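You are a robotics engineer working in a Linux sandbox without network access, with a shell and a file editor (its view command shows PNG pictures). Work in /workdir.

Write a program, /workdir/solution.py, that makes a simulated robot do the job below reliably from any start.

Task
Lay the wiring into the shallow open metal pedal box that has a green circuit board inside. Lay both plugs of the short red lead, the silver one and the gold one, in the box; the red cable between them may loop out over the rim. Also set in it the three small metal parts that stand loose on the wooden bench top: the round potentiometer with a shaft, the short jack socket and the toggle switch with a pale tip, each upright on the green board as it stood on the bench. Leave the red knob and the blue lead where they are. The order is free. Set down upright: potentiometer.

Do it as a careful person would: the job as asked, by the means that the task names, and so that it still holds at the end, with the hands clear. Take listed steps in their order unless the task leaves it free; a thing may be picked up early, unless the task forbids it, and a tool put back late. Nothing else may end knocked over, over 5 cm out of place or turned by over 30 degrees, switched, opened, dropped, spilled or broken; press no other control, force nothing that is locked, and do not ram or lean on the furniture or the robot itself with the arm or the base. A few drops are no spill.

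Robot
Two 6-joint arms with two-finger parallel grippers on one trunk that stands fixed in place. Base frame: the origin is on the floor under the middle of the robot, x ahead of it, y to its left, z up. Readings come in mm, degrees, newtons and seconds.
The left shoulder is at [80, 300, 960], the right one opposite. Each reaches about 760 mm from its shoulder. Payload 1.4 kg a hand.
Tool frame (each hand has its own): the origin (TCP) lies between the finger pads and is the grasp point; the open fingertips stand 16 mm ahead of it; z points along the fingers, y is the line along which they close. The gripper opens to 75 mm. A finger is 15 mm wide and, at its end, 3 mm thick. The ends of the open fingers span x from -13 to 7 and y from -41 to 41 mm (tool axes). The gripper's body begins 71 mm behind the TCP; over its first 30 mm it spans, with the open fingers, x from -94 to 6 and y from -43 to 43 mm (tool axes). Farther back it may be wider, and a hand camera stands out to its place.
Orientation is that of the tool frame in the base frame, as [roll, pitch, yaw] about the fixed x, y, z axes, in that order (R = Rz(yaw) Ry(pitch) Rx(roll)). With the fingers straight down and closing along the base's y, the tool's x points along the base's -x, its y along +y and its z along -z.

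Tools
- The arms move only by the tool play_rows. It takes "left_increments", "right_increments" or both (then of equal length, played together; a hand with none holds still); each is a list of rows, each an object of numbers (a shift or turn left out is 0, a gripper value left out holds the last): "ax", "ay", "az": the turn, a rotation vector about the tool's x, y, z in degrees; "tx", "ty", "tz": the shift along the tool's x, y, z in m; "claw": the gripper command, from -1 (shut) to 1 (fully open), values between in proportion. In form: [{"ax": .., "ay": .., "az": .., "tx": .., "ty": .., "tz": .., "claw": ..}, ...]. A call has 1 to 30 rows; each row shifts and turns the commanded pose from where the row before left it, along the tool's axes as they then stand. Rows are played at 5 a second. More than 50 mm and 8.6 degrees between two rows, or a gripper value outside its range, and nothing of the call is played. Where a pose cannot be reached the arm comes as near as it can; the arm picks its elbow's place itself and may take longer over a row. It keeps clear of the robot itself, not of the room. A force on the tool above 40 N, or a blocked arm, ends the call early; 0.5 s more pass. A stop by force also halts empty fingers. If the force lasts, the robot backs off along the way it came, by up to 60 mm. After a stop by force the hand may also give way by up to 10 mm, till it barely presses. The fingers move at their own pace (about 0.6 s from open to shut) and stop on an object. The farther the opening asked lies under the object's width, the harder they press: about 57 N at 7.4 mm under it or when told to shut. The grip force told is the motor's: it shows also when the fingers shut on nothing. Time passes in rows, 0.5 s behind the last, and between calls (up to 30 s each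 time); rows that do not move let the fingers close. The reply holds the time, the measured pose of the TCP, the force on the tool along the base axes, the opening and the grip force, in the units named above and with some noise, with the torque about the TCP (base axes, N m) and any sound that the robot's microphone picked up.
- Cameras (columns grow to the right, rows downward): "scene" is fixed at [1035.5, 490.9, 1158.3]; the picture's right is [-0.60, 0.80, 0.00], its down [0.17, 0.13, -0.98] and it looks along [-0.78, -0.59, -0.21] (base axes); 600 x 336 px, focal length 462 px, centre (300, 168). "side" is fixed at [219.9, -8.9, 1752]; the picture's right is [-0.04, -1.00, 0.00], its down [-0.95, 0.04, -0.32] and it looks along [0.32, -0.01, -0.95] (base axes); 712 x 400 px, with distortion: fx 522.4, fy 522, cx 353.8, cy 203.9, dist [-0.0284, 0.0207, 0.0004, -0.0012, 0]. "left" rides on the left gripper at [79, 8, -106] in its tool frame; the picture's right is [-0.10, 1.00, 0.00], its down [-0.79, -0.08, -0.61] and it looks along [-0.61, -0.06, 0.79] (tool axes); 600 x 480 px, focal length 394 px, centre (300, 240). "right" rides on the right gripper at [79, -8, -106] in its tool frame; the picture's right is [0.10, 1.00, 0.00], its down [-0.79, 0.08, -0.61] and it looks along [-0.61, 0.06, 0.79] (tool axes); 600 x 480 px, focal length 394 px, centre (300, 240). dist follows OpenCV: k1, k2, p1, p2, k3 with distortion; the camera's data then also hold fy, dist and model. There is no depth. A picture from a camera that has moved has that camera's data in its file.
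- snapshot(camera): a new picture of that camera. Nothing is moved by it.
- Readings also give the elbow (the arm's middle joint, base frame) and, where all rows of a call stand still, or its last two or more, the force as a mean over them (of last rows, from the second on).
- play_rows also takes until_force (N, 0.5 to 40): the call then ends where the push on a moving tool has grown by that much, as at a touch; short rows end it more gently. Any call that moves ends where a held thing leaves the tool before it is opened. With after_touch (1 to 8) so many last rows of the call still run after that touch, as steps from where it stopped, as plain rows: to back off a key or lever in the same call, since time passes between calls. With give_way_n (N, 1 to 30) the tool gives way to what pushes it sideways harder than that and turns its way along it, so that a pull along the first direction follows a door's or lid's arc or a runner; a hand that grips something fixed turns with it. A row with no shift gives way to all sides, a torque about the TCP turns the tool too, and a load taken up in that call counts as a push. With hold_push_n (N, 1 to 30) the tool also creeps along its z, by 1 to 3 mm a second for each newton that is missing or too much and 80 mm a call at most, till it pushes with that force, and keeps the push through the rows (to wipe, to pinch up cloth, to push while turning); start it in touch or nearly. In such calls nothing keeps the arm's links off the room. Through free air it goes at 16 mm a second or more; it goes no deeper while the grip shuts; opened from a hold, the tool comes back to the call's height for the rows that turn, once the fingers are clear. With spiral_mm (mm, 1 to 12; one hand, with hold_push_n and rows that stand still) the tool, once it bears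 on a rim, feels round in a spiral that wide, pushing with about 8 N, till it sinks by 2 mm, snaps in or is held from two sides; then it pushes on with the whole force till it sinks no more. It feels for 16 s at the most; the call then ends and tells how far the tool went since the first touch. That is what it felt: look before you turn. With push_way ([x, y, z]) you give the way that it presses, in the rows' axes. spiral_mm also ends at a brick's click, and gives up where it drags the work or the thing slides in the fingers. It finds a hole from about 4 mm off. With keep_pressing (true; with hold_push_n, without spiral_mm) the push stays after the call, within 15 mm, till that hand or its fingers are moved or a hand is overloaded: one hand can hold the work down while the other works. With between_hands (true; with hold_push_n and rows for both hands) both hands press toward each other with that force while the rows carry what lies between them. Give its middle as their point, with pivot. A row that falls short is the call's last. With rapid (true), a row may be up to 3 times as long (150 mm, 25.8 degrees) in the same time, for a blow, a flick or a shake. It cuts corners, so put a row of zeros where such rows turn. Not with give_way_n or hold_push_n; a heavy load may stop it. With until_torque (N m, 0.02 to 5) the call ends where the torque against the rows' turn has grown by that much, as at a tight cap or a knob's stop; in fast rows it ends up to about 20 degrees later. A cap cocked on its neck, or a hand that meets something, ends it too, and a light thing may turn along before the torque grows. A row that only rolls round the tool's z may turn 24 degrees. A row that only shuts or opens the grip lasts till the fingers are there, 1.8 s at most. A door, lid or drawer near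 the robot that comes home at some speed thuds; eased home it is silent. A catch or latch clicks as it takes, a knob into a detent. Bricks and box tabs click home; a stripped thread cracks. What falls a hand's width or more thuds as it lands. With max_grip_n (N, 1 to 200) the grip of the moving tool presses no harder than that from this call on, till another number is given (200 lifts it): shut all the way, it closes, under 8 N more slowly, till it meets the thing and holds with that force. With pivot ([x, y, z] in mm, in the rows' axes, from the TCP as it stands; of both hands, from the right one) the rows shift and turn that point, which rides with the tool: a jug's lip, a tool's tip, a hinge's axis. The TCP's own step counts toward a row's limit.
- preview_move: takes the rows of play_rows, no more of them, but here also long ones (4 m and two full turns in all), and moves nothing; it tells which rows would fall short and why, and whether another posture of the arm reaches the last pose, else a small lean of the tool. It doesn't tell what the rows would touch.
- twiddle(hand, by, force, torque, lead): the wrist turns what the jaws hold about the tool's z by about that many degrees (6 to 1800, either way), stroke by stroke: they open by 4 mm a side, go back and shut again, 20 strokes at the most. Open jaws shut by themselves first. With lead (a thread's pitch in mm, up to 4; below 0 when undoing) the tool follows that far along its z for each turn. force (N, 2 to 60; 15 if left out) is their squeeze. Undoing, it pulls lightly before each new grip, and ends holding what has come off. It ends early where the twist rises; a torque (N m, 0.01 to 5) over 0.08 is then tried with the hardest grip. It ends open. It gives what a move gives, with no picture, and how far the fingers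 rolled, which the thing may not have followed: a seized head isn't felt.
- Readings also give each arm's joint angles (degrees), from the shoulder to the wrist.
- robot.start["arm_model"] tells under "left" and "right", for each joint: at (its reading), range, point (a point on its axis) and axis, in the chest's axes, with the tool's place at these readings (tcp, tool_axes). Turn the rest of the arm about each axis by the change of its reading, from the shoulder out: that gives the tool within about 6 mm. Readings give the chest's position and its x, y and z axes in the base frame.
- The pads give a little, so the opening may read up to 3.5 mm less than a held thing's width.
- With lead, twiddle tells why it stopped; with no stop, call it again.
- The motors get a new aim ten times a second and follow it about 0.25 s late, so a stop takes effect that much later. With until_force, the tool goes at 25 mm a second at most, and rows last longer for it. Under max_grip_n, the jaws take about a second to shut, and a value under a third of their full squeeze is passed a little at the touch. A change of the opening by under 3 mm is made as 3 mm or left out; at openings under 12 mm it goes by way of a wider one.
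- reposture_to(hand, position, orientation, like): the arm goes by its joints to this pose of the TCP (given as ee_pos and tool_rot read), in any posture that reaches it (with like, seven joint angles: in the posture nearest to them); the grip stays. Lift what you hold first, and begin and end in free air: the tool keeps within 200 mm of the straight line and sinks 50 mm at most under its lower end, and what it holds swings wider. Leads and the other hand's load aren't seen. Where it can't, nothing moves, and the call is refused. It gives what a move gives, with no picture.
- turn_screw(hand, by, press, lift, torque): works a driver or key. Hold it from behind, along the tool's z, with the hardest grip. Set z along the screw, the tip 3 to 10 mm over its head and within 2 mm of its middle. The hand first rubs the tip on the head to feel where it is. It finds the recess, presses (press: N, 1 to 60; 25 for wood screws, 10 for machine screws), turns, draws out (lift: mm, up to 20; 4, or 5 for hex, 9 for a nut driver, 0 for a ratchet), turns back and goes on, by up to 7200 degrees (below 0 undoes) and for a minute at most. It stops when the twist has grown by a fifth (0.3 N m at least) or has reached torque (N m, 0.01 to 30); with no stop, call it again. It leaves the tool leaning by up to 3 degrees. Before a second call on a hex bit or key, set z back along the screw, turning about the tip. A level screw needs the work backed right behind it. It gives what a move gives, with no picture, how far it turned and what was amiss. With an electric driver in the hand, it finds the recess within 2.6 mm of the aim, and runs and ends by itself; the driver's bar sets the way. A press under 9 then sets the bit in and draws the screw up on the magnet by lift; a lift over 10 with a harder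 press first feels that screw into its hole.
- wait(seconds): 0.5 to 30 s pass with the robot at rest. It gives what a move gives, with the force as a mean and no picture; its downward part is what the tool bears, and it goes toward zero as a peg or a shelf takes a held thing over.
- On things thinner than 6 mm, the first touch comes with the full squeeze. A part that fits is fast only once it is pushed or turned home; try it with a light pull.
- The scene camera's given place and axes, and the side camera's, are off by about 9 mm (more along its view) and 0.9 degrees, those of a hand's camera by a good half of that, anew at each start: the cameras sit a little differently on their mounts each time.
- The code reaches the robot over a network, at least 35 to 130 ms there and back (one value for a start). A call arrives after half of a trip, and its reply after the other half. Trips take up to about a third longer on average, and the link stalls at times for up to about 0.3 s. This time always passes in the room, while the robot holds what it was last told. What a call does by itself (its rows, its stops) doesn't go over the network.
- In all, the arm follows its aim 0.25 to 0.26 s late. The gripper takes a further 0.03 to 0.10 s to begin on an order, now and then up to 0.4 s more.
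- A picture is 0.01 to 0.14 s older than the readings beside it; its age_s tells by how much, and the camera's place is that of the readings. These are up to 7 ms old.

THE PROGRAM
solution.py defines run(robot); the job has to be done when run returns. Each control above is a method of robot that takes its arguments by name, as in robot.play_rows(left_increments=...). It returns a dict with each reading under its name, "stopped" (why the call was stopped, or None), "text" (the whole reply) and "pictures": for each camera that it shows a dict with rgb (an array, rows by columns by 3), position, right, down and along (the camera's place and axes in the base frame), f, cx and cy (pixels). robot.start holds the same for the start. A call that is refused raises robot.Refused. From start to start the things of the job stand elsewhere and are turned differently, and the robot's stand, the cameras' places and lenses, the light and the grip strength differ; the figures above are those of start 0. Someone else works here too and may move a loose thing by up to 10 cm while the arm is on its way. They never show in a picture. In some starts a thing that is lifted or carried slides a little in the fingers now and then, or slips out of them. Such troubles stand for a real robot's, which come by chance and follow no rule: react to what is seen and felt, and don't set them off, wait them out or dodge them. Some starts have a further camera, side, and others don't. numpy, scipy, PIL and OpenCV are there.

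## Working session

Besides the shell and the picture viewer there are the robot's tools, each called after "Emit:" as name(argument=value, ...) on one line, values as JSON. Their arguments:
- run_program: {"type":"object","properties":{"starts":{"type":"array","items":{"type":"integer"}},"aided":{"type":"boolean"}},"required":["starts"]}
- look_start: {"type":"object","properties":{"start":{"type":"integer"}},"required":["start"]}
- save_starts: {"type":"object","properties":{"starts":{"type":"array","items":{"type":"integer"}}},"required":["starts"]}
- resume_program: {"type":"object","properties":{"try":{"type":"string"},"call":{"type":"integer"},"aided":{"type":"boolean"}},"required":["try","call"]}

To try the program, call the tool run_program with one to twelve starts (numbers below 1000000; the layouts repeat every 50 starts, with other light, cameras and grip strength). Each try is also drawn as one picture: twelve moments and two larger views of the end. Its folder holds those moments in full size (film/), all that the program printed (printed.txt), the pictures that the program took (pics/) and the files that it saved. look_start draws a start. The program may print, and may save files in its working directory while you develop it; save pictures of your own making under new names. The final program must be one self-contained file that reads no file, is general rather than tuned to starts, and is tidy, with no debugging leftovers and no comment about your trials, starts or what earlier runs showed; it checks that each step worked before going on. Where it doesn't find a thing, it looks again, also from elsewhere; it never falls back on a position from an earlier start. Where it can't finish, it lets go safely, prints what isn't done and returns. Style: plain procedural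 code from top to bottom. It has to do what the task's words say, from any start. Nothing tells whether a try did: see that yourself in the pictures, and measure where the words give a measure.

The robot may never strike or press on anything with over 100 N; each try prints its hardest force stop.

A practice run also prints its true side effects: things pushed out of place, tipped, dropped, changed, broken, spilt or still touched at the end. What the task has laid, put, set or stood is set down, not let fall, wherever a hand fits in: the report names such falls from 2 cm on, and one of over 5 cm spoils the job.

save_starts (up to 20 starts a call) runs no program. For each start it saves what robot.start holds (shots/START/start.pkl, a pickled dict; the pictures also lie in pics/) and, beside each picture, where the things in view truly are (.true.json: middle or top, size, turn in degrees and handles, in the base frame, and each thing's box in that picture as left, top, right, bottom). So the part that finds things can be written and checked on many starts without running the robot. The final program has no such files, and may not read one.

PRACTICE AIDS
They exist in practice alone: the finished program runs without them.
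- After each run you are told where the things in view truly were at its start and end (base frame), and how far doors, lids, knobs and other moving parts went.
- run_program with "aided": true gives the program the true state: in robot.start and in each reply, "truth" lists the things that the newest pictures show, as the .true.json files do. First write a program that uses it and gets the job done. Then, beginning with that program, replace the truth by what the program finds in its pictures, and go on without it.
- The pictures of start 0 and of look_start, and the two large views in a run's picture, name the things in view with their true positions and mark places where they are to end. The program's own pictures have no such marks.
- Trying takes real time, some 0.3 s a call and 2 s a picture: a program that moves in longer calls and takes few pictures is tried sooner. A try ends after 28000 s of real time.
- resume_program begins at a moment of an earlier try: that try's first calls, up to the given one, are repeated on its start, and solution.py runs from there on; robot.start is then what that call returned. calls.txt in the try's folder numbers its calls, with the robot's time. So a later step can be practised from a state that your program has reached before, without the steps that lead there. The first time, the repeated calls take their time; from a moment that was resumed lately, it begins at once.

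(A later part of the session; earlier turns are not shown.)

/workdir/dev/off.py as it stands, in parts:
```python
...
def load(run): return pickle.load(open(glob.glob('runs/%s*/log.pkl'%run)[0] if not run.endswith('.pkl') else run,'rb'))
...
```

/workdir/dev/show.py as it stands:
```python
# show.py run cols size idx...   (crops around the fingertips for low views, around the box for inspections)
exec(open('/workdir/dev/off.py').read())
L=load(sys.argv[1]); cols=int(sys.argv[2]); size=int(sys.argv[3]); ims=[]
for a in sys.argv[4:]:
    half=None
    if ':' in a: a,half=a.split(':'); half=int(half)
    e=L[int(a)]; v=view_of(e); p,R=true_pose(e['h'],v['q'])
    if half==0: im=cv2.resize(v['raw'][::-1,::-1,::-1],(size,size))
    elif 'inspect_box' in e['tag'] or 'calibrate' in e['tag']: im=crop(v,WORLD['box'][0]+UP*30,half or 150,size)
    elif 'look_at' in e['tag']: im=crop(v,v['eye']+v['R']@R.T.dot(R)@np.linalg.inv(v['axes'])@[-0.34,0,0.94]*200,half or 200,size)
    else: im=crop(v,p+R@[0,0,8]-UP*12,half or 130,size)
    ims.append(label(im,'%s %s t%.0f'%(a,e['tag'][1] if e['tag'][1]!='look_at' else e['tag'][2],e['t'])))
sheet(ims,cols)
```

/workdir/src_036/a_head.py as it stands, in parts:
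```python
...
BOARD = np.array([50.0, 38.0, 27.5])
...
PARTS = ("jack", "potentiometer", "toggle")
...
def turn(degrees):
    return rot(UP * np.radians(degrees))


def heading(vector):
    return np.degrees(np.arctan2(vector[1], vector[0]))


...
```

View /workdir/m.png

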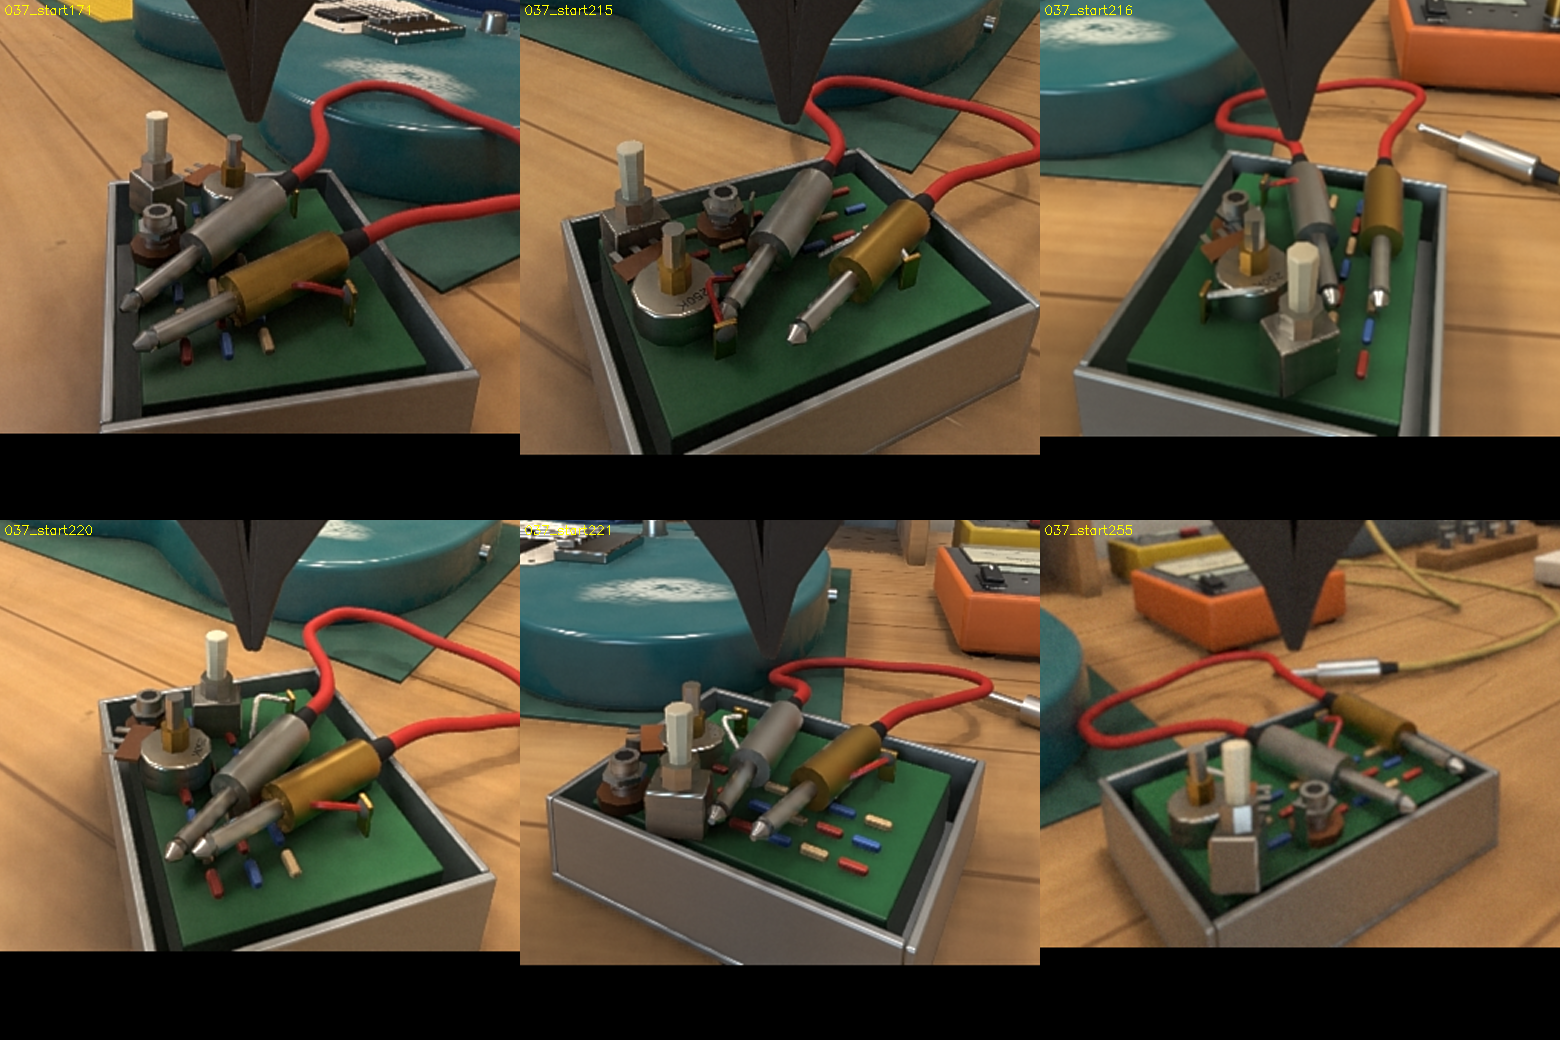

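```bash
cd /workdir && sed -n 44,64p runs/037_start255/notes.txt | cut -c1-220; sed -n 1,80p src/a_head.py; python dev/show.py 037_start255 4 400 28 29 30 31 41 42 44 45
```

```text
[25] ===== toggle 163.9 97
[26] locate toggle 0 [477.5 118.  859.2] [0. 0. 1.] 0.61 | err [-2.3  2.8 -0.8] tilt 0 yaw 146.0
[26] layout 3.1 [599.7  -9.6 887.5] 0
[26] grasp toggle tilt 46 46 az -24 w 29.5 lean 0 cost 0.0
[27] track toggle [ 2.7 -1.  -1.5] 0.57 | err [ 0.4  1.8 -2.3] tilt 0 yaw 146.0
[27] at grasp [ 0.6  1.1 -0.9]
[28] track toggle [ 1.3 -1.6 -1.4] 0.57 | err [ 1.7  0.2 -3.7] tilt 0 yaw 146.0
[28] closed 6.6 [20.4 -0.  32.7]
[29] load toggle 1 [-0.1  0.3 -0. ] [-0.  0.  1.] 1 0.47 6.6 | err [ 2.  -1.7 -3.3] tilt 1 yaw 139.0
[29] box 46 True [-1.9  1.5 -1.2] [ 0.2 -0.3  0.2]
[29] release toggle tilt 46 az -30 miss 1
[29] touched [-1.   0.   0.9]
[30] load toggle 1 [-0.5  0.9 -0.3] [ 0. -0.  1.] 3 0.6 6.6 | err [ 3.2 -2.5 -3.4] tilt 1 yaw 139.0
[30]    truth | err [ 4.5 -2.  -4.5] tilt 1 yaw 139.0
[30] opened -0.1
[31] box 42 True [ 2.9 -2.1  0.1] [-0.2 -0.5 -0.1]
[31] inspect jack 0 [-0.2  0.5  0.7] 0.48 | err [-0.3  1.  -0.1] tilt 0 yaw 22.0
[31] inspect potentiometer 0 [ 1.4 -0.2 -0.2] 0.43 | err [ 0.7 -0.8 -1. ] tilt 0 yaw -36.0
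[31] inspect toggle 0 [-0.   0.6  1. ] 0.47 | err [ 2.4 -0.5 -1.5] tilt 11 yaw 139.0
[31] ===== silver plug 215.1 127
[32] survey [ 627.8 -220.8  860. ] gold plug None 0 
"""Lay the red lead's plugs in the pedal box and stand the three loose parts on its board.

Both hands first find the box and calibrate their arm and camera on the board's resistors.
Each thing is then found, gripped, carried, set down and checked with the hand cameras.
Lengths are mm and a pose is (position, rotation matrix). Heights count from BENCH; the
calibration measures how each arm really stands to it.
"""
import itertools

import cv2
import numpy as np
from scipy.optimize import least_squares
from scipy.spatial.transform import Rotation

BENCH = 860.0
UP = np.array([0.0, 0.0, 1.0])
DOWNWARD = np.diag([-1.0, 1.0, -1.0])
SIDE = {"left": 1, "right": -1}

# The box in its own frame: half length, half width and height.
RIM = np.array([60.0, 47.5, 30.0])
BOARD = np.array([50.0, 38.0, 27.5])
RESISTORS = np.array([[36 - 12 * i, 26 - 11 * j, 29.3] for j in range(3) for i in range(7)])
RESISTOR_COLOURS = np.array([(i + j) % 3 for j in range(3) for i in range(7)])
POSTS = np.array([[-30.0, -22.0, 40.0], [30.0, -22.0, 40.0]])

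# Each thing is a stack of cylinders (from, to, radius, colour) along its axis; its pose is
# (origin, axis). Cues are places on the axis whose colour gives it away. It is gripped at
# `grip` on the axis, where it is `width` thick, and needs `room` beside a plug's fingers.
THINGS = {
    "jack": {
        "shape": [(0, 3.7, 8.65, "brown"), (3.7, 16, 4.55, "grey"), (9, 11, 6.4, "metal"), (16, 16.1, 2.8, "dark")],
        "cues": [(14, "grey"), (2, "brown")], "grip": 15.5, "width": 9.5, "room": 19},
    "potentiometer": {
        "shape": [(0, 10.6, 11.8, "metal"), (10.6, 19, 4.4, "brass"), (19, 30, 2.7, "grey")],
        "cues": [(16, "brass"), (29, "grey")], "grip": 31.5, "width": 6, "room": 24},
    "toggle": {
        "shape": [(0, 15.6, 10.5, None), (15.6, 23, 5.55, "metal"), (23, 39.6, 3.5, "pale")],
        "block": [9, 7, 7.8], "cues": [(27, "pale"), (37, "pale")], "grip": 36.5, "width": 7.5, "room": 29},
    "silver plug": {
        "shape": [(-47.2, -20.4, 3.1, "grey"), (-20.4, 19.1, 7.22, "grey"),
                  (19.1, 30, 3.85, "dark"), (30, 41, 3.25, "red")],
        "cues": [(37, "red"), (0, "grey"), (-35, "grey")], "grip": 2, "width": 15},
    "gold plug": {
        "shape": [(-47.2, -20.4, 3.1, "grey"), (-20.4, 19.1, 7.22, "brass"),
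                  (19.1, 30, 3.85, "dark"), (30, 41, 3.25, "red")],
        "cues": [(37, "red"), (0, "brass"), (-35, "grey")], "grip": 2, "width": 15},
}
PARTS = ("jack", "potentiometer", "toggle")
PLUGS = ("silver plug", "gold plug")
PLUG_RADIUS = 7.5

# Places along a plug, on its barrel or its pin, where it may be gripped, and how thick it is there.
PLUG_GRIPS = {2: 15, -7: 15, -14: 15, 11: 15, -36: 6.5}

# The hand in its tool frame: fingertip corner, middle and end of the pads, camera.
TIP = np.array([6.0, 1.0, 16.0])
PAD = np.array([-4.5, 0.0, 8.0])
PAD_END = np.array([2.5, 0.0, 12.5])
CAMERA = np.array([79.0, 0.0, -106.0])

# How far a joint trails its command when it turns backward and forward.
FRICTION = np.radians([[-0.15, -0.45, -0.45, -0.3, -0.22, -0.22], [0.15, 0.8, 0.3, 0.3, 0.22, 0.22]])

ARM = {}                                # each arm's model, readings, command and load
WORLD = {}                              # the box's pose and the patterns it is found by
SEEN = {}                               # where each thing was last seen
GOAL = {}                               # where each thing is to go
GRIPS = {name: [] for name in THINGS}   # the grips tried on each thing
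PLACED = []                             # the things that are known to be in the box
RANDOM = np.random.default_rng(0)


class Trouble(Exception):
    """A step did not work out."""


# ---------------------------------------------------------------- geometry

def rot(vector):
```

View /workdir/m.png

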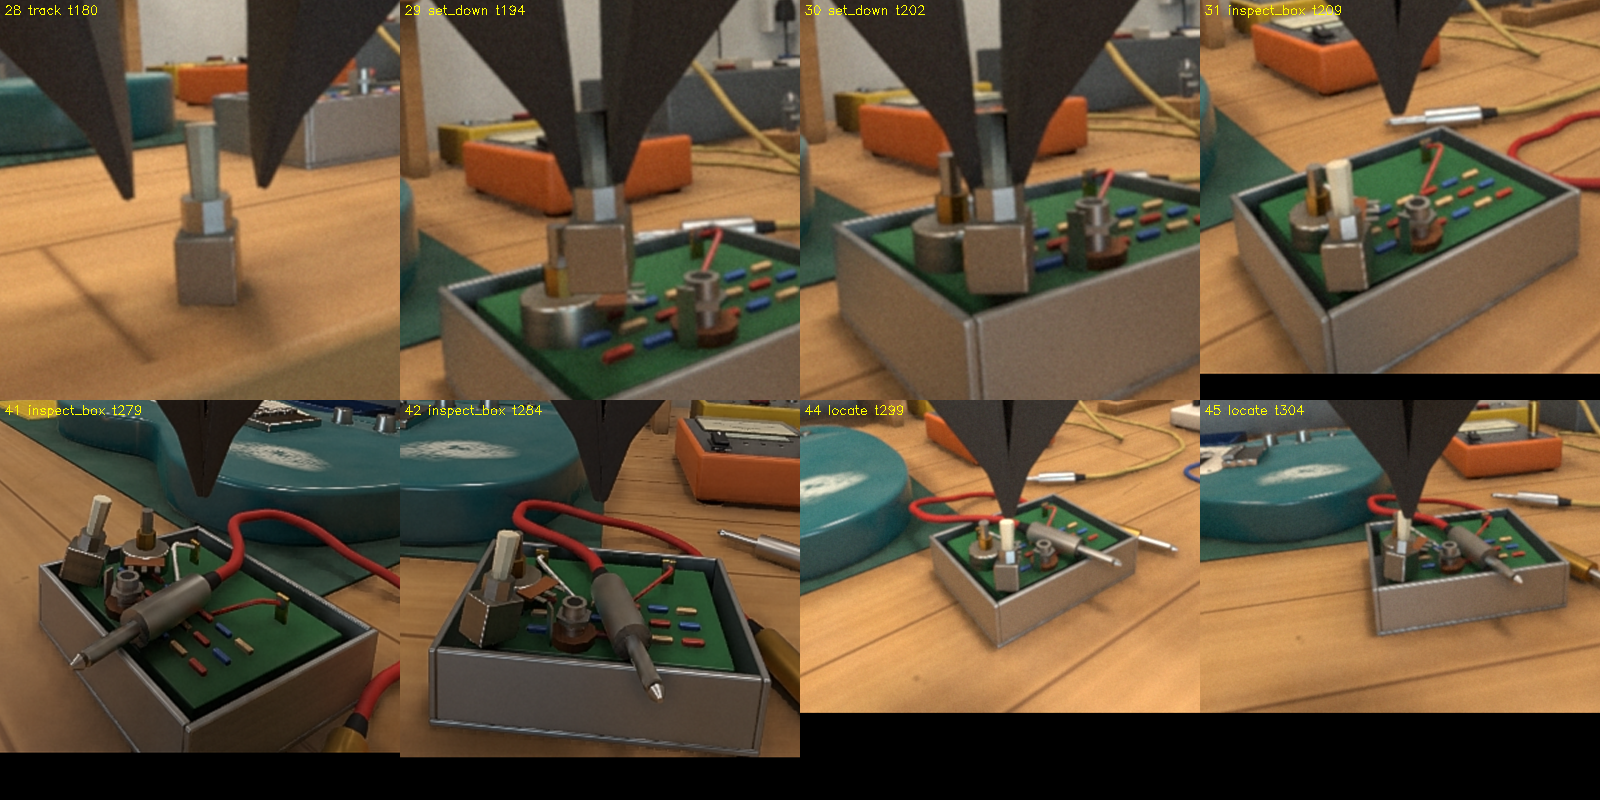

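```bash
cd /workdir && cat dev/hooks.py dev/off.py && sed -n 80,400p src/a_head.py
```

```text
# ---- dev hooks
import pickle, time, sys
LOG=[]
def note(*a):
    with open('notes.txt','a') as f: print('[%d]'%(len(LOG)-1),*[round(float(x),2) if isinstance(x,(float,np.floating)) else x for x in a],file=f)
np.set_printoptions(precision=1,suppress=True,linewidth=200)
NAMES={'jack':'spare jack','potentiometer':'potentiometer','toggle':'spare toggle','silver plug':'red lead silver plug','gold plug':'red lead gold plug'}
class Spy:
    def __init__(s,r): s.r=r; s.start=r.start; s.Refused=r.Refused; s.truth=r.start.get('truth'); s.n=0; s.t=0; s.box=None
    def __getattr__(s,k):
        f=getattr(s.r,k)
        def g(**kw):
            r=f(**kw); s.n+=1; s.t=r.get('t',s.t)
            if k=='snapshot' and r.get('truth'):
                s.truth=r['truth']
                for t in s.truth:
                    if t['name']=='open pedal chassis': s.box=t
            if k=='snapshot' and kw['camera'] in ARM:
                h=kw['camera']; pic=dict(r['pictures'][h]); pic['png']=cv2.imencode('.png',pic.pop('rgb'))[1]
                fr=sys._getframe(1); tags=[]
                while fr and len(tags)<5: tags.append(fr.f_code.co_name); fr=fr.f_back
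                LOG.append(dict(h=h,pic=pic,n=s.n,t=s.t,truth=r.get('truth'),box=s.box,arm={a:([] if a=="sightings" else b) for a,b in ARM[h].items()},world=pickle.loads(pickle.dumps({a:b for a,b in WORLD.items() if a!='patterns'})),seen=dict(SEEN),placed=list(PLACED),tag=tags))
            if k=='play_rows':
                if 'sound' in r['text']: note('SOUND',[l for l in r['text'].split('\n') if 'sound' in l])
                if r['stopped']: note('STOPPED',s.n,r['stopped'])
            return r
        return g
SPY=[]
def err(robot,name,p,u):
    robot=SPY[0]
    T={t['name']:t for t in robot.truth or []}; t=T.get(NAMES[name]); b=robot.box
    if t is None or b is None or p is None: return ''
    bp,R=WORLD['box']; c=bp+R@turn(-b['yaw'])@(np.array(t['centre'])-b['centre']+[0,0,20])
    mid=p+u*{'jack':8,'potentiometer':15,'toggle':20}.get(name,-12)
    return '| err %s tilt %s yaw %s'%(mid-c,t.get('tilt'),t.get('yaw'))
PLAYS=[]
_play=play
def play(robot,hand,poses,width=None,**o):
    q0=ARM[hand]['q']; c0=joints(hand,*ARM[hand]['command'])
    try: _play(robot,hand,poses,width,**o)
    finally: PLAYS.append(dict(h=hand,n=robot.n,q0=q0,c0=c0,cmd=np.array([joints(hand,*x) for x in poses]),q1=ARM[hand]['q'],width=ARM[hand]['width'],load=ARM[hand]['load'],who=[sys._getframe(i).f_code.co_name for i in (1,2,3)]))
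_run=run
def run(robot):
    robot=Spy(robot); SPY.append(robot); t0=time.process_time()
    try: _run(robot)
    finally:
        note('END',robot.t,robot.n,'cpu',time.process_time()-t0,PLACED); pickle.dump(LOG,open('log.pkl','wb')); pickle.dump(PLAYS,open('plays.pkl','wb'))
# offline helpers: load the source and logs
import pickle,sys,cv2,numpy as np,glob,os
os.chdir('/workdir')
G=globals()
for f in sorted(glob.glob('src/[a-x]_*.py')): exec(compile(open(f).read(),f,'exec'),G)
np.set_printoptions(precision=1,suppress=True,linewidth=200)
def load(run): return pickle.load(open(glob.glob('runs/%s*/log.pkl'%run)[0] if not run.endswith('.pkl') else run,'rb'))
def view_of(e,final=None):
    h=e['h']; ARM[h]=dict(e['arm'])
    if final is not None:
        last=[x for x in final if x['h']==h][-1]['arm']; ARM[h]['errors']=last['errors']; ARM[h]['mount']=last['mount']
    pats=WORLD.get('patterns'); WORLD.clear(); WORLD.update((final[-1] if final else e)['world'])
    if pats: WORLD['patterns']=pats
    pic=dict(e['pic']); pic['rgb']=cv2.imdecode(pic['png'],1)
    v=make_view(h,pic); v['raw']=pic['rgb']; return v
def crop(v,centre,half,size=600,draw=None):
    """upright crop around a world point with polylines"""
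    c=project(v,centre); s=size/(2*half)
    M=np.array([[-s,0,size/2+s*c[0]],[0,-s,size/2+s*c[1]]])
    im=cv2.warpAffine(v['raw'],M,(size,size),flags=cv2.INTER_CUBIC)[...,::-1].copy()
    for pts,col in draw or []:
        px=project(v,np.asarray(pts,float))@M[:,:2].T+M[:,2]
        if len(px)==1: cv2.circle(im,tuple(np.round(px[0]).astype(int)),2,col,-1)
        else: cv2.polylines(im,[np.round(px*16).astype(np.int32)],False,col,1,cv2.LINE_AA,4)
    return im
def sheet(ims,cols,name='m.png'):
    ims=list(ims)
    while len(ims)%cols: ims.append(ims[0]*0)
    cv2.imwrite('/workdir/'+name,np.vstack([np.hstack(ims[i:i+cols]) for i in range(0,len(ims),cols)]))
def label(im,t,row=0):
    cv2.putText(im,t,(4,14+14*row),0,.42,(0,255,255),1); return im
def rect(p,R,hx,hy,z): return [p+R@[a*hx,b*hy,z] for a,b in((1,1),(1,-1),(-1,-1),(-1,1),(1,1))]
def rot(vector):
    return cv2.Rodrigues(np.asarray(vector, float))[0]


def unrot(R):
    return Rotation.from_matrix(R).as_rotvec()


def turn(degrees):
    return rot(UP * np.radians(degrees))


def heading(vector):
    return np.degrees(np.arctan2(vector[1], vector[0]))


def norm(vectors):
    return np.linalg.norm(vectors, axis=-1)


def unit(vectors):
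    return vectors / (norm(vectors)[..., None] + 1e-9)


def level(degrees):
    """Level unit vectors with these headings."""
    angle = np.radians(degrees)
    return np.stack([np.cos(angle), np.sin(angle), np.zeros_like(angle)], -1)


def angle_between(a, b):
    return np.degrees(np.arccos(np.clip((a * b).sum(-1), -1, 1)))


def ramp(value, middle, width):
    return np.clip((value - middle) / width + 0.5, 0, 1)


def tool_axes(azimuth, tilt, lean=0):
    """Fingers pointing `tilt` from the vertical toward `azimuth`; `lean` rolls them about that way."""
    angles = np.stack(np.broadcast_arrays(azimuth, lean, -tilt), -1)
    return Rotation.from_euler("ZXY", angles, degrees=True).as_matrix() @ DOWNWARD
```

```bash
cd /workdir && cat src/c_see.py src/d_find.py
```

```text
# ---------------------------------------------------------------- pictures

def camera_pose(hand, view, errors=None):
    """Where the camera truly stood for a view."""
    arm = ARM[hand]
    errors = arm["errors"] if errors is None else errors
    p, R = true_pose(hand, view["q"], errors)
    return p + R @ (view["offset"] + arm["mount"]), R @ rot(np.radians(errors[10:])) @ view["axes"]


def look(robot, hand):
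    """Take a picture once the hand is at rest; a view holds it with its camera and the maps the finders use."""
    take_readings(hand, robot.wait(seconds=1))
    return make_view(hand, robot.snapshot(camera=hand)["pictures"][hand])


def make_view(hand, picture):
    arm = ARM[hand]
    axes = Rotation.from_matrix(np.array([picture[k] for k in ("right", "down", "along")]).T).as_matrix()
    if "camera" not in arm:
        p, R = arm["read"]
        arm["camera"] = R.T @ (picture["position"] - p), R.T @ axes
    offset, mounting = arm["camera"]
    R = axes @ mounting.T
    rgb = cv2.GaussianBlur(picture["rgb"].astype(np.float32), (0, 0), 0.7)
    logs = np.log(rgb + 8)
    red, yellow = logs[..., 0] - logs[..., 1], logs[..., 1] - logs[..., 2]
    lighter = logs[..., 1] - cv2.blur(logs[..., 1], (21, 21))
    view = {
        "hand": hand, "q": joints(hand, picture["position"] - R @ offset, R), "offset": offset, "axes": mounting,
        "f": picture["f"], "centre": np.array([picture["cx"], picture["cy"]]) - 0.5, "width": arm["width"],
        "rgb": rgb, "green": ramp(-red, 0.25, 0.25) * ramp(yellow, 0.25, 0.15),
        "dots": [ramp(red, 0.4, 0.3), ramp(-yellow, 0, 0.3) * ramp(-red, 0.12, 0.1),
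                 ramp(-abs(red - 0.14), -0.24, 0.18) * ramp(yellow, 0.14, 0.1) * ramp(lighter, 0, 0.3)],
    }
    view["eye"], view["R"] = camera_pose(hand, view)
    view["colours"], view["edges"] = colour_maps(red, yellow, logs[..., 1]), edge_maps(rgb)
    return view


def colour_maps(red, yellow, light):
    """How well each pixel fits each colour, judged against the wood in the same picture."""
    wood = (abs(red - 0.33) < 0.22) & (abs(yellow - 0.47) < 0.27)
    wood |= wood.mean() < 0.01
    red, yellow, light = (image - np.median(image[wood]) for image in (red, yellow, light))
    plain = ramp(-abs(red + 0.22), -0.33, 0.15) * ramp(-abs(yellow + 0.25), -0.4, 0.15)
    grey = ramp(-red - yellow, 0.25, 0.25) * plain * ramp(light, -1.1, 0.4)
    return {
        "wood": ramp(-np.hypot(red, yellow), -0.16, 0.1) * ramp(light, -1.1, 0.4),
        "grey": grey, "metal": np.maximum(grey, 0.4 * plain), "pale": grey * ramp(light, -0.5, 0.6),
        "brass": ramp(yellow, 0.15, 0.2) * ramp(-abs(red - 0.05), -0.3, 0.15),
        "brown": ramp(red, -0.03, 0.15) * ramp(-red, -0.45, 0.2) * ramp(-light, 0.4, 0.4),
        "dark": ramp(-light, 0.5, 0.5) * plain, "red": ramp(red, 0.35, 0.3),
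    }


def edge_maps(rgb):
    """Each pixel's edge as a vector of twice its direction, sharp and blurred."""
    red, green, blue = cv2.split(np.log(rgb + 20))
    layers = np.dstack([(red + green + blue) / 3, 1.5 * (red - green), 1.5 * (green - blue)])
    gx, gy = (cv2.Sobel(layers, cv2.CV_32F, *order, scale=1 / 8) for order in ((1, 0), (0, 1)))
    xx, yy, xy = (gx * gx).sum(-1), (gy * gy).sum(-1), (gx * gy).sum(-1)
    sharp = np.dstack([yy - xx, -2 * xy]) / (xx + yy + 0.03 ** 2)[..., None]
    return sharp, cv2.GaussianBlur(sharp, (0, 0), 1.8)


def project(view, points):
    local = (np.asarray(points) - view["eye"]) @ view["R"]
    return local[..., :2] / np.maximum(local[..., 2:], 1) * view["f"] + view["centre"]


def on_plane(view, pixels, z):
    flat = (np.asarray(pixels, float) - view["centre"]) / view["f"]
    rays = np.concatenate([flat, np.ones_like(flat[..., :1])], -1) @ view["R"].T
    return view["eye"] + rays * (z - view["eye"][2]) / np.minimum(rays[..., 2:], -1e-3)


def sample(image, pixels):
    """The image's values at any array of pixel places; zero outside the picture."""
    count = pixels.size // 2
    grid = np.resize(np.float32(pixels), (count // 256 + 1, 256, 2))
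    values = cv2.remap(image, grid, None, cv2.INTER_LINEAR).reshape((-1,) + image.shape[2:])
    return values[:count].reshape(pixels.shape[:-1] + image.shape[2:])


def look_pose(hand, target, distance, swivel=0, least_tilt=0):
    """The steepest pose in reach, if any, that shows the target where the fingers leave the picture free."""
    azimuth = heading(target - ARM[hand]["base"]) + swivel
    for extra in range(0, 200, 20):
        for tilt in range(least_tilt, 50, 3):
            R = tool_axes(azimuth, tilt)
            p = target - R @ (CAMERA + (distance + extra) * np.array([-0.34, 0, 0.94]))
            if lowest(p, R) > BENCH + 95 and slack(hand, p, R) > 4:
                return p, R
    return None


def look_at(robot, hand, target, distance, swivel=0, least_tilt=0, width=0):
    pose = look_pose(hand, np.asarray(target, float), distance, swivel, least_tilt)
    if pose is None:
        raise Trouble(f"the {hand} hand cannot look at {np.round(target)}")
    travel(robot, hand, *pose, width)
    return look(robot, hand)


# ---------------------------------------------------------------- the box and the calibration

def guess_board(view):
    """Rough poses of the box, best first, from matching the board's pattern to the large green patches."""
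    _, _, stats, middles = cv2.connectedComponentsWithStats((view["green"] > 0.5).astype(np.uint8))
    grid = np.mgrid[-55:56, -55:56][::-1].transpose(1, 2, 0) * 2.0
    guesses = []
    for patch, lift in itertools.product(1 + np.argsort(-stats[1:, 4])[:2], (-25, 0, 25)):
        middle = on_plane(view, middles[patch], BENCH + BOARD[2] + lift)
        if stats[patch, 4] < 300 or norm(middle - view["eye"]) > 700:
            continue
        pixels = project(view, middle + np.pad(grid, ((0, 0), (0, 0), (0, 1))))
        top = np.dstack([sample(image, pixels) for image in [view["green"]] + view["dots"]])
        top[..., 1:] *= cv2.blur(top[..., 0], (9, 9))[..., None] > 0.3
        for yaw, pattern in board_patterns():
            _, score, _, at = cv2.minMaxLoc(cv2.matchTemplate(top, pattern, cv2.TM_CCORR))
            guesses.append((score, middle + np.r_[(np.array(at) - 20) * 2, -BOARD[2]], turn(yaw)))
    return [guess[1:] for guess in sorted(guesses, key=lambda guess: -guess[0])[:4]]


def board_patterns():
    if "patterns" not in WORLD:
        grid = np.mgrid[-35:36, -35:36][::-1].transpose(1, 2, 0) * 2.0
        WORLD["patterns"] = []
        for yaw in range(0, 360, 6):
            local = grid @ turn(yaw)[:2, :2]
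            spots = np.exp(-((local[:, :, None] - RESISTORS[:, :2]) ** 2 / [32, 18]).sum(-1))
            layers = [np.clip((BOARD[:2] - abs(local)).min(-1) / 4, -1, 1)]
            layers += [spots @ (2.0 + 4 * (RESISTOR_COLOURS == colour)) - 1 for colour in range(3)]
            WORLD["patterns"].append((yaw, np.dstack(layers).astype(np.float32)))
    return WORLD["patterns"]


def board_marks(view, p, R, reach):
    """Resistors and board edges near their expected places: (model point, direction, pixel) each."""
    marks = []
    disc = np.mgrid[-12:13, -12:13].reshape(2, -1).T / 12
    for point, colour in zip(RESISTORS, RESISTOR_COLOURS):
        middle = project(view, p + R @ point)
        steps = project(view, p + (point + np.eye(3)) @ R.T) - middle
        spread = steps * np.array([[4 + reach], [1.5 + reach], [1.5]])
        window = np.linalg.cholesky(2 * spread.T @ spread + 2 * np.eye(2))
        pixels = middle + disc @ window.T
        weight = sample(view["dots"][colour], pixels) * (norm(disc) < 1)
        area = sum(abs(np.linalg.det(steps[pair])) * size for pair, size in (([0, 1], 24), ([0, 2], 24), ([1, 2], 9)))
        if 0.35 < weight.sum() * np.linalg.det(window) / 144 / area < 1.7:
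            marks += [(point, direction, weight @ pixels / weight.sum()) for direction in np.eye(2)]
    green = np.maximum(view["rgb"][..., 1] - view["rgb"][..., 0], 0) * cv2.dilate(view["green"], np.ones((5, 5)))
    eye = R.T @ (view["eye"] - p)
    for axis, sign, share in itertools.product((0, 1), (-1, 1), np.linspace(-0.9, 0.9, 9)):
        if eye[2] - BOARD[2] < 0.55 * (sign * eye[axis] - BOARD[axis]):
            continue
        point = BOARD * ([sign, share, 1] if axis == 0 else [share, sign, 1])
        at, along, out = project(view, p + (point + [np.zeros(3), np.eye(3)[1 - axis], np.eye(3)[axis] * sign]) @ R.T)
        along = (along - at) / norm(along - at)
        out = out - at - along * (along @ (out - at))
        steps = np.arange(-int(norm(out) * reach * 2 + 3), int(norm(out) * reach * 2 + 3) + 0.1, 0.5)
        out /= norm(out)
        pixels = at + steps[:, None] * out + np.arange(-2, 3)[:, None, None] * along
        profile = sample(green, pixels).mean(0)
        drop = profile[:-2] - profile[2:]
        if inside(view, pixels).all() and drop.max() > 5 and profile[-1] < 0.5 * profile[0]:
            weight = np.maximum(drop - 0.6 * drop.max(), 0) * (abs(np.arange(len(drop)) - drop.argmax()) < 4)
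            marks.append((point, out, at + out * (weight @ steps[1:-1]) / weight.sum()))
    return [np.array(column) for column in zip(*marks)]


def inside(view, pixels):
    return ((pixels > 1) & (pixels < np.array(view["rgb"].shape[1::-1]) - 2)).all(-1)


def fit_board(view, p, R, stiffness=0.07):
    """Refine a pose of the box; gives the pose and how many marks agree with it."""
    for reach in (4, 3, 2, 1, 1):
        marks = board_marks(view, p, R, reach)
        if not marks or len(marks[0]) < 12:
            return p, R, 0
        points, directions, pixels = marks

        def misses(x):
            seen = project(view, p + x[:3] + points @ (rot(x[3:] / 100) @ R).T)
            return np.r_[((seen - pixels) * directions).sum(1), x * [0.07, 0.07, 0.07, stiffness, stiffness, 0.07]]

        fit = least_squares(misses, np.zeros(6), loss="cauchy", f_scale=0.6 * reach)
        p, R = p + fit.x[:3], rot(fit.x[3:] / 100) @ R
    return p, R, int((abs(fit.fun[:-6]) < 0.8).sum())


def find_board(view, enough=52):
    for p, R in guess_board(view):
        p, R, count = fit_board(view, p, R)
        if count >= enough and R[2, 2] > 0.98:
            return p, R
    return None


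def measure_fingers(views):
    """Shift of the camera on its mount, from the fingertips that stay dark in all views; None if unclear."""
    view, brightest = views[-1], np.max([view["rgb"] for view in views], axis=(0, 3))
    tips = np.array([[TIP[0], sign * (view["width"] / 2 + TIP[1]), TIP[2]] for sign in (-1, 1)])
    onboard = dict(view, eye=view["offset"], R=view["axes"])
    seen = []
    for tip in tips:
        left, top = np.round(project(onboard, tip)).astype(int) - 45
        patch = cv2.resize(brightest[top:top + 91, left:left + 91], None, fx=3, fy=3)
        ground, finger = np.percentile(patch[:90], 30), np.percentile(patch[-40:], 10)
        _, labels, stats, _ = cv2.connectedComponentsWithStats((patch < 0.3 * ground + 0.7 * finger).astype(np.uint8))
        if ground < 1.7 * finger or len(stats) < 2:
            return None
        pixels = np.argwhere(labels == 1 + stats[1:, 4].argmax())[:, ::-1] / 3 + [left - 1 / 3, top - 1 / 3]
        reach = pixels @ -np.array([0.1 * SIDE[view["hand"]], 1]) / 1.005
        end = pixels[reach > reach.max() - 2]
        if not 2.5 < np.ptp(end[:, 0]) < 10 or end[:, 1].min() < top + 2:
            return None
        seen.append(end.mean(0) - [0, 1])
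    fit = least_squares(lambda x: (project(onboard, tips - x) - seen).ravel(), np.zeros(3))
    return fit.x if abs(fit.fun).max() < 3.5 and norm(fit.x) < 35 else None


def fit_calibration():
    """Fit the joint errors of both arms and the box's place to all sightings; gives the worst misfit."""
    hands = [hand for hand in ARM if ARM[hand]["sightings"]]
    spread = np.array([0.7, 1.2, 1.5, 2.5, 2.5, 2.5, 1.2, 1.2, 1.2, 6, 0.5, 0.5, 0.5])
    p0, R0 = WORLD["box"]

    def misses(x):
        p, R = p0 + [x[0], x[1], 0], turn(x[2]) @ R0
        out = []
        for hand, errors in zip(hands, x[3:].reshape(-1, 13)):
            for view, (seen_p, seen_R) in ARM[hand]["sightings"]:
                eye, axes = camera_pose(hand, view, errors)
                out += [(eye + axes @ seen_p - p - UP * BOARD[2]) / 1.2, np.degrees(unrot(axes @ seen_R @ R.T)) / 0.3]
        return np.r_[np.ravel(out), (x[3:].reshape(-1, 13) / spread).ravel()]

    fit = least_squares(misses, np.concatenate([np.zeros(3)] + [ARM[hand]["errors"] for hand in hands]))
    WORLD["box"] = p0 + [fit.x[0], fit.x[1], 0], turn(fit.x[2]) @ R0
    for hand, errors in zip(hands, fit.x[3:].reshape(-1, 13)):
        ARM[hand]["errors"] = errors
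    return abs(fit.fun[:-13 * len(hands)]).max()


def add_sighting(view):
    """Use a view of the box for the calibration, beginning afresh if it contradicts the others."""
    box = find_board(view)
    if box is None:
        return False
    p, R = box
    seen = view["R"].T @ (p + R[:, 2] * BOARD[2] - view["eye"]), view["R"].T @ R
    arm, errors = ARM[view["hand"]], {hand: ARM[hand]["errors"] for hand in ARM}
    arm["sightings"].append((view, seen))
    if "box" not in WORLD or fit_calibration() > 9:
        for hand in ARM:
            ARM[hand].update(errors=errors[hand], sightings=[])
        arm["sightings"].append((view, seen))
        WORLD["box"] = np.r_[p[:2], BENCH], turn(heading(R[:, 0]))
        fit_calibration()
    return True


def calibrate(robot, hand):
    arm = ARM[hand]
    places = [[x, y * SIDE[hand], BENCH] for y in (0, -120, 120) for x in (540, 440, 640)]
    if "box" in WORLD:
        places.insert(0, WORLD["box"][0])
    if not any(add_sighting(look_at(robot, hand, place, 340)) for place in places):
        raise Trouble("the box is not to be found")
    views, mount = [], None
    for distance, swivel, tilt in ((220, 0, 0), (240, 25, 15), (240, -25, 15), (260, 0, 30), (300, 15, 0),
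                                   (300, -15, 0), (200, 10, 25), (200, -10, 25), (200, 40, 0), (200, -40, 0)):
        views.append(look_at(robot, hand, WORLD["box"][0] + UP * BOARD[2], distance, swivel, tilt, 75))
        add_sighting(views[-1])
        if len(views) > 3 and mount is None:
            mount = measure_fingers(views)
        if len(arm["sightings"]) > 3 and mount is not None:
            break
    if len(arm["sightings"]) < 2:
        raise Trouble(f"the {hand} arm cannot be calibrated")
    if mount is not None:
        arm["mount"] = mount
    fit_calibration()
    note('calibrated', hand, len(views), len(arm["sightings"]), mount, arm["errors"], fit_calibration())


# ---------------------------------------------------------------- finding the things

def probes(name):
    """Points on a thing's outline with their directions, and points on each cylinder's skin.

    They are given along the picture's plane, toward the camera and along the thing's axis.
    """
    thing = THINGS[name]
    if "probes" not in thing:
        points, tangents, skins = [], [], []
        for low, high, radius, colour in thing["shape"]:
            if colour is None:
                continue
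            count = int((high - low) / 2.5)
            for z, side in itertools.product(np.linspace(low, high, 2 * count + 1)[1::2], (-1, 1)):
                points.append([side * radius, 0, z])
                tangents.append(UP)
            for z, angle in itertools.product((low, high), np.linspace(5, 365, int(radius / 1.6 + 1.5) * 4, False)):
                points.append(radius * level(angle) + UP * z)
                tangents.append(level(angle + 90))
            skin = [radius * level(np.r_[55, 90, 125]) + UP * z for z in np.linspace(low, high, 7)[1::2] if count]
            skin += [0.7 * radius * level(np.arange(0, 360, 60)) + UP * z for z in (low - 0.1, high + 0.1)]
            skins.append((np.vstack(skin).astype(np.float32), colour))
        thing["probes"] = np.float32(points), np.float32(tangents), skins
        thing["block probes"] = block_probes(np.array(thing.get("block", UP)))
    return thing["probes"]


def unhidden(name, points, rise):
    """Which probes the thing does not hide itself; `rise` is the view's share along its axis."""
    rise = np.where(abs(rise) < 1e-3, 1e-3, rise).astype(np.float32)[:, None]
    run = np.sqrt(np.maximum(1 - rise * rise, 1e-6))
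    across, toward, z = points.T
    free = True
    for low, high, radius, _ in THINGS[name]["shape"]:
        half = np.sqrt(np.maximum((radius - 0.3) ** 2 - across ** 2, 0))
        first, second = (low - z) / rise, (high - z) / rise
        enter = np.maximum(np.maximum(np.minimum(first, second), (-half - toward) / run), 0)
        free &= np.minimum(np.maximum(first, second), (half - toward) / run) - enter < 0.3
    return free


def block_probes(half):
    """Points on the edges of a block, with their directions and the two faces that meet there."""
    signs = list(itertools.product(range(3), (-1, 1), (-1, 1), (-0.75, -0.25, 0.25, 0.75)))
    return np.float32([[half * (np.roll([share, a, b], axis) + UP), np.eye(3)[axis], np.roll([0, a, b], axis)]
                       for axis, a, b, share in signs]).transpose(1, 0, 2)


def match(view, name, p, u, spin=None, blurred=False, coloured=True):
    """How well the thing's outline and colours agree with the picture at each of many poses, 0 to 1."""
    points, tangents, skins = probes(name)
    origin, axis = np.float32((p - view["eye"]) @ view["R"]), np.float32(u @ view["R"])
    side = unit(np.cross(origin, axis))
    frame = np.stack([side, np.cross(side, axis), axis], 1)
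    rise = -(axis * unit(origin)).sum(1)

    def flatten(places, axes):
        local = origin[:, None] + places @ axes
        return local[..., :2] / np.maximum(local[..., 2:], 1)

    def outline(places, directions, axes, shown):
        flat, way = flatten(places, axes), directions @ axes
        dx, dy = np.moveaxis(way[..., :2] - flat * way[..., 2:], -1, 0)
        length = np.hypot(dx, dy) + 1e-6
        edge = sample(view["edges"][blurred], flat * view["f"] + view["centre"])
        agreement = (edge[..., 0] * (dx * dx - dy * dy) + 2 * edge[..., 1] * dx * dy) / length
        return np.array([(shown * agreement).sum(1), (shown * length).sum(1)])

    sums = outline(points, tangents, frame, unhidden(name, points, rise))
    if spin is not None and "block" in THINGS[name]:
        points, tangents, faces = THINGS[name]["block probes"]
        turned = np.float32(Rotation.from_rotvec(np.outer(spin, UP)).as_matrix()) @ frame
        eye = -origin[:, None] @ turned.transpose(0, 2, 1)
        sums += outline(points, tangents, turned, ((eye - points) * faces > 0).any(-1))
    score = np.maximum(sums[0] / sums[1], 0)
    for skin, colour in skins if coloured else []:
        free = unhidden(name, skin, rise)
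        fits = sample(view["colours"][colour], flatten(skin, frame) * view["f"] + view["centre"])
        score *= np.clip(((fits * free).sum(1) + 0.6) / (free.sum(1) + 1) / 0.6, 0.1, 1) ** (1 / len(skins))
    return score


def refine(view, name, p, u, shift, lean):
    """Best pose near a guess, with its score; `shift` and `lean` are how far origin and axis may be off."""
    scale = np.r_[shift, np.radians(lean)]
    middle, spread, spin = np.zeros(6), np.eye(6), None
    for step in range(12):
        tries = middle + RANDOM.normal(size=(400 if step < 2 else 150, 6)) @ spread.T
        tries[0] = middle
        ps, us = p + tries[:, :3] * scale[:3], unit(u + tries[:, 3:] * scale[3:])
        if step > 1:
            spins = np.radians(np.arange(0, 180, 3))
            fits = match(view, name, ps[[0] * len(spins)], us[[0] * len(spins)], spins, step < 5, False)
            spin = np.full(len(ps), spins[fits.argmax()])
        scores = match(view, name, ps, us, spin, step < 4, step < 4)
        order = np.argsort(0.004 * (tries ** 2).sum(1) - scores)
        best = tries[order[:20]]
        spread = np.linalg.cholesky((best - middle).T @ (best - middle) / 20 + 1e-3 * np.eye(6))
        middle = best[:8].mean(0)
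    return ps[order[0]], us[order[0]], match(view, name, ps, us, spin)[order[0]]


def rest_poses(name):
    """Heights of the origin over the floor, with the axes the thing may have there."""
    if name in PLUGS:
        return [(PLUG_RADIUS, axis) for axis in level(np.arange(0, 360, 8))]
    return [(0, UP)]


def search(view, name, middle, radius):
    """The best pose of a thing resting on the bench or the board near a place, with its score."""
    grid = np.mgrid[-radius:radius:2.5, -radius:radius:2.5, :1].reshape(3, -1).T
    grid = grid[norm(grid) < radius] + np.r_[middle[:2], BENCH]
    grid[over_box(grid) > 0, 2] += BOARD[2]
    around = project(view, grid[:, None] + 24 * level(np.arange(0, 360, 30)))
    likely = (sample(view["colours"]["wood"], around).mean(1) > 0.35) | (over_box(grid) > 0)
    for other in set(SEEN) - {name}:
        likely &= norm(grid - SEEN[other][0]) > 12
    grid = grid[likely & inside(view, project(view, grid + UP * 8)) & (norm(grid - view["eye"]) < 480)]
    cues = [(z, cv2.dilate(view["colours"][colour], np.ones((7, 7)))) for z, colour in THINGS[name]["cues"]]
    poses = [np.zeros((0, 6))]
    for height, axis in rest_poses(name):
        places = grid + UP * height
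        for z, colour in cues:
            places = places[sample(colour, project(view, places[:, None] + z * axis))[:, 0] > 0.5]
        poses.append(np.c_[places, np.tile(axis, (len(places), 1))])
    poses = np.vstack(poses)
    found = [(None, None, 0)]
    if len(poses):
        chunks = np.array_split(poses, len(poses) // 2000 + 1)
        scores = np.concatenate([match(view, name, chunk[:, :3], chunk[:, 3:], blurred=True) for chunk in chunks])
        while len(found) < 5 and scores.max() > 0.08:
            p, u = poses[scores.argmax()].reshape(2, 3)
            shift, lean = (2, 2, 1.5 if over_box(p) < 0 else 0.8), (4, 4, 4) if name in PLUGS else (0, 0, 0)
            found.append(refine(view, name, p, u, shift, lean))
            scores[norm(poses[:, :3] - p) < 8] = 0
    return max(found, key=lambda pose: pose[2])


def over_box(points):
    """How far places lie inside the box's rim; negative outside."""
    p, R = WORLD["box"]
    return (RIM[:2] - abs((points - p) @ R)[..., :2]).min(-1)
```

```bash
cd /workdir && cat > dev/t51.py <<'P'
# placing error of parts relative to the box, along the hand's azimuth and across it; clearance to rim
exec(open('/workdir/dev/off.py').read())
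NAMES={'jack':'spare jack','potentiometer':'potentiometer','toggle':'spare toggle','silver plug':'red lead silver plug','gold plug':'red lead gold plug'}
rows={n:[] for n in NAMES}
pre=sys.argv[1:] or ['02[4-9]','03']
for f in sorted(sum([glob.glob('runs/%s*/log.pkl'%a) for a in pre],[])):
    L=pickle.load(open(f,'rb'))
    if not L[0]['truth']: continue
    for i in range(1,len(L)):
        if 'inspect_box' in L[i]['tag'] and 'set_down' in L[i-1]['tag'] and L[i-1]['arm']['load']:
            name=L[i-1]['arm']['load'][0]; e=L[i]
            T={t['name']:t for t in e['truth']}; T0={t['name']:t for t in L[i-1]['truth']}
            if NAMES[name] not in T or NAMES[name] not in T0: continue
            t=T[NAMES[name]]; b=e['box']; bp,R=e['world']['box']; p,u=e['seen'][name]
            mid=p+u*{'jack':8,'potentiometer':15,'toggle':20}.get(name,-12)
            goal=(mid-bp)@R; true=(np.array(t['centre'])-b['centre']+[0,0,20])@turn(b['yaw']); true0=(np.array(T0[NAMES[name]]['centre'])-b['centre']+[0,0,20])@turn(b['yaw'])
            if abs(goal[0])>60 or abs(goal[1])>48: continue
            Rh=L[i-1]['arm']['read'][1]; az=heading(Rh[:,2])
            d=(R@(true-goal))@turn(az); d0=(R@(true0-goal))@turn(az)
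            rows[name].append((f.split('/')[1],d,d0,goal,true,t.get('tilt'),(t['yaw']-b['yaw'])%360))
for n in NAMES:
    D=np.array([r[1] for r in rows[n]]); D0=np.array([r[2] for r in rows[n]])
    print(n,len(D),'after: median',np.median(D,0),'sd',D.std(0),'| held: median',np.median(D0,0),'sd',D0.std(0))
    if n in PARTS:
        for r in sorted(rows[n],key=lambda r:min(BOARD[:2]-abs(r[4][:2])))[:12]: print('   ',r[0],'d',r[1],'goal inset',BOARD[:2]-abs(r[3][:2]),'true inset',BOARD[:2]-abs(r[4][:2]),'z %.0f'%r[4][2],'tilt',r[5],'rel yaw',r[6])
        print('    tilts',sorted([(r[5],r[0]) for r in rows[n] if r[5]],reverse=True)[:10])
P
python dev/t51.py
```

```text
jack 55 after: median [-1.2 -0.7  0.5] sd [1.6 1.1 0. ] | held: median [-1.2 -0.6  0.5] sd [1.6 1.1 0.7]
    037_start221 d [-1.8 -0.7  0.5] goal inset [9.  9.1] true inset [9.1 7.1] z 36 tilt 0 rel yaw 205.0
    037_start220 d [-2.5 -2.   0.5] goal inset [8.6 8.6] true inset [11.6  7.4] z 36 tilt 0 rel yaw 158.0
    036_start155 d [-2.2 -0.8  0.5] goal inset [36.4  9.8] true inset [36.1  7.5] z 36 tilt 0 rel yaw 266.0
    033_start76 d [-5.2  0.3  0.5] goal inset [37.5 11.5] true inset [41.1  7.7] z 36 tilt 0 rel yaw 294.0
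    037_start171 d [-1.9  0.6  0.5] goal inset [38.5  9.7] true inset [37.5  7.9] z 36 tilt 0 rel yaw 210.0
    027_start110 d [-2.1 -1.2  0.5] goal inset [36.5 10.9] true inset [36.8  8.4] z 36 tilt 0 rel yaw 87.0
    036_start205 d [-3.5 -1.8  0.5] goal inset [40.1 12.6] true inset [40.   8.6] z 36 tilt 0 rel yaw 268.0
    033_start73 d [-1.5 -1.4  0.5] goal inset [10.7 10.8] true inset [ 8.6 10.5] z 36 tilt 0 rel yaw 319.0
    027_start116 d [-2.8  0.1  0.5] goal inset [11.7 18.9] true inset [ 9.3 20.4] z 36 tilt 0 rel yaw 303.0
    035_start130 d [-4.5  0.8  0.5] goal inset [37.5 12.2] true inset [41.   9.3] z 36 tilt 0 rel yaw 168.0
    032_start71 d [-0.6  0.5  0.5] goal inset [36.5  9.9] true inset [35.9  9.5] z 36 tilt 0 rel yaw 214.0
    024_start63 d [-3.1  0.9  0.5] goal inset [37.2 11.9] true inset [39.4  9.5] z 36 tilt 0 rel yaw 145.0
    tilts []
potentiometer 53 after: median [-2.  -0.2  0.5] sd [1.9 1.3 0. ] | held: median [-1.9 -0.3  0.5] sd [1.8 1.3 0.8]
    026_start175 d [-4.3  3.5  0.5] goal inset [40.5 13.4] true inset [42.  8.] z 43 tilt 0 rel yaw 56.0
    032_start71 d [-2.5  1.8  0.5] goal inset [11.6 12.1] true inset [ 8.7 11.2] z 43 tilt 0 rel yaw 100.0
    034_start120 d [-2.9  0.2  0.5] goal inset [40.  11.8] true inset [39.8  8.9] z 43 tilt 0 rel yaw 129.0
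    032_start70 d [-3.4 -0.9  0.5] goal inset [48.9 12.4] true inset [47.9  8.9] z 43 tilt 0 rel yaw 131.0
    024_start125 d [-3.8 -2.5  0.5] goal inset [14.5 36.9] true inset [10. 36.] z 43 tilt 0 rel yaw 48.0
    028_start70 d [-3.2 -1.7  0.5] goal inset [33.3 13.6] true inset [35.1 10.5] z 43 tilt 0 rel yaw 131.0
    037_start255 d [-4.9  1.2  0.5] goal inset [14.2 35.5] true inset [11.  36.6] z 43 tilt 0 rel yaw 236.0
    036_start171 d [-0.   0.3  0.5] goal inset [48.2 11.6] true inset [47.9 11.7] z 43 tilt 0 rel yaw 125.0
    033_start74 d [-2.9 -0.2  0.5] goal inset [41.1 14.7] true inset [42.1 12. ] z 43 tilt 0 rel yaw 22.0
    037_start220 d [-1.  -0.9  0.5] goal inset [36.4 12.8] true inset [37.6 12.2] z 43 tilt 0 rel yaw 151.0
    035_start121 d [-1.5  1.3  0.5] goal inset [13.9 35.6] true inset [12.3 36.8] z 43 tilt 0 rel yaw 128.0
    027_start115 d [-2.9  0.1  0.5] goal inset [15.2 35.6] true inset [12.4 36.4] z 43 tilt 0 rel yaw 193.0
    tilts []
toggle 53 after: median [-3.4 -0.8  0.5] sd [1.9 1.2 0.3] | held: median [-3.9 -0.8  1.5] sd [1.8 1.1 1. ]
    037_start221 d [-5.8 -2.6  0.5] goal inset [32.8 11.6] true inset [33.2  5.3] z 48 tilt 0 rel yaw 24.0
    033_start55 d [-5.2 -1.6  0.5] goal inset [12. 12.] true inset [11.1  6.6] z 48 tilt 0 rel yaw 40.0
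    036_start205 d [-3.8 -2.1  0.5] goal inset [10.9 10.9] true inset [11.1  6.6] z 48 tilt 0 rel yaw 50.0
    027_start79 d [-3.7 -0.9  0.5] goal inset [10.6 10.6] true inset [ 6.9 11.2] z 48 tilt 0 rel yaw 195.0
    035_start121 d [-5.4 -0.1  0.5] goal inset [12.3 12.2] true inset [11.3  6.9] z 48 tilt 0 rel yaw 34.0
    037_start255 d [-2.7 -0.2  2.5] goal inset [10. 10.] true inset [9.  7.6] z 50 tilt 11 rel yaw 51.0
    034_start82 d [-3.7 -0.6  0.5] goal inset [17.9 11.3] true inset [17.9  7.6] z 48 tilt 0 rel yaw 277.0
    027_start115 d [-3.9 -0.9  0.5] goal inset [11.6 11.5] true inset [ 7.6 12.1] z 48 tilt 0 rel yaw 186.0
    032_start129 d [-3.7  0.4  0.5] goal inset [11.4 11.4] true inset [ 7.8 10.7] z 48 tilt 0 rel yaw 199.0
    027_start109 d [-7.7  1.   0.5] goal inset [13.  35.1] true inset [ 8. 35.] z 48 tilt 0 rel yaw 181.0
    033_start76 d [-5.7 -1.5  0.5] goal inset [13.3 30.7] true inset [ 8.1 33.5] z 48 tilt 0 rel yaw 115.0
    036_start155 d [-4.2 -0.6  0.5] goal inset [12.3 12.6] true inset [11.   8.6] z 48 tilt 0 rel yaw 51.0
    tilts [(11, '037_start255')]
silver plug 58 after: median [-1.2  1.5  0. ] sd [8.9 3.5 0.6] | held: median [-0.2  0.3  0. ] sd [2.7 1.8 0.8]
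gold plug 52 after: median [-0.2  1.5  0. ] sd [3.  3.8 0.6] | held: median [-0.6 -0.   0. ] sd [2.4 3.1 0.9]
```

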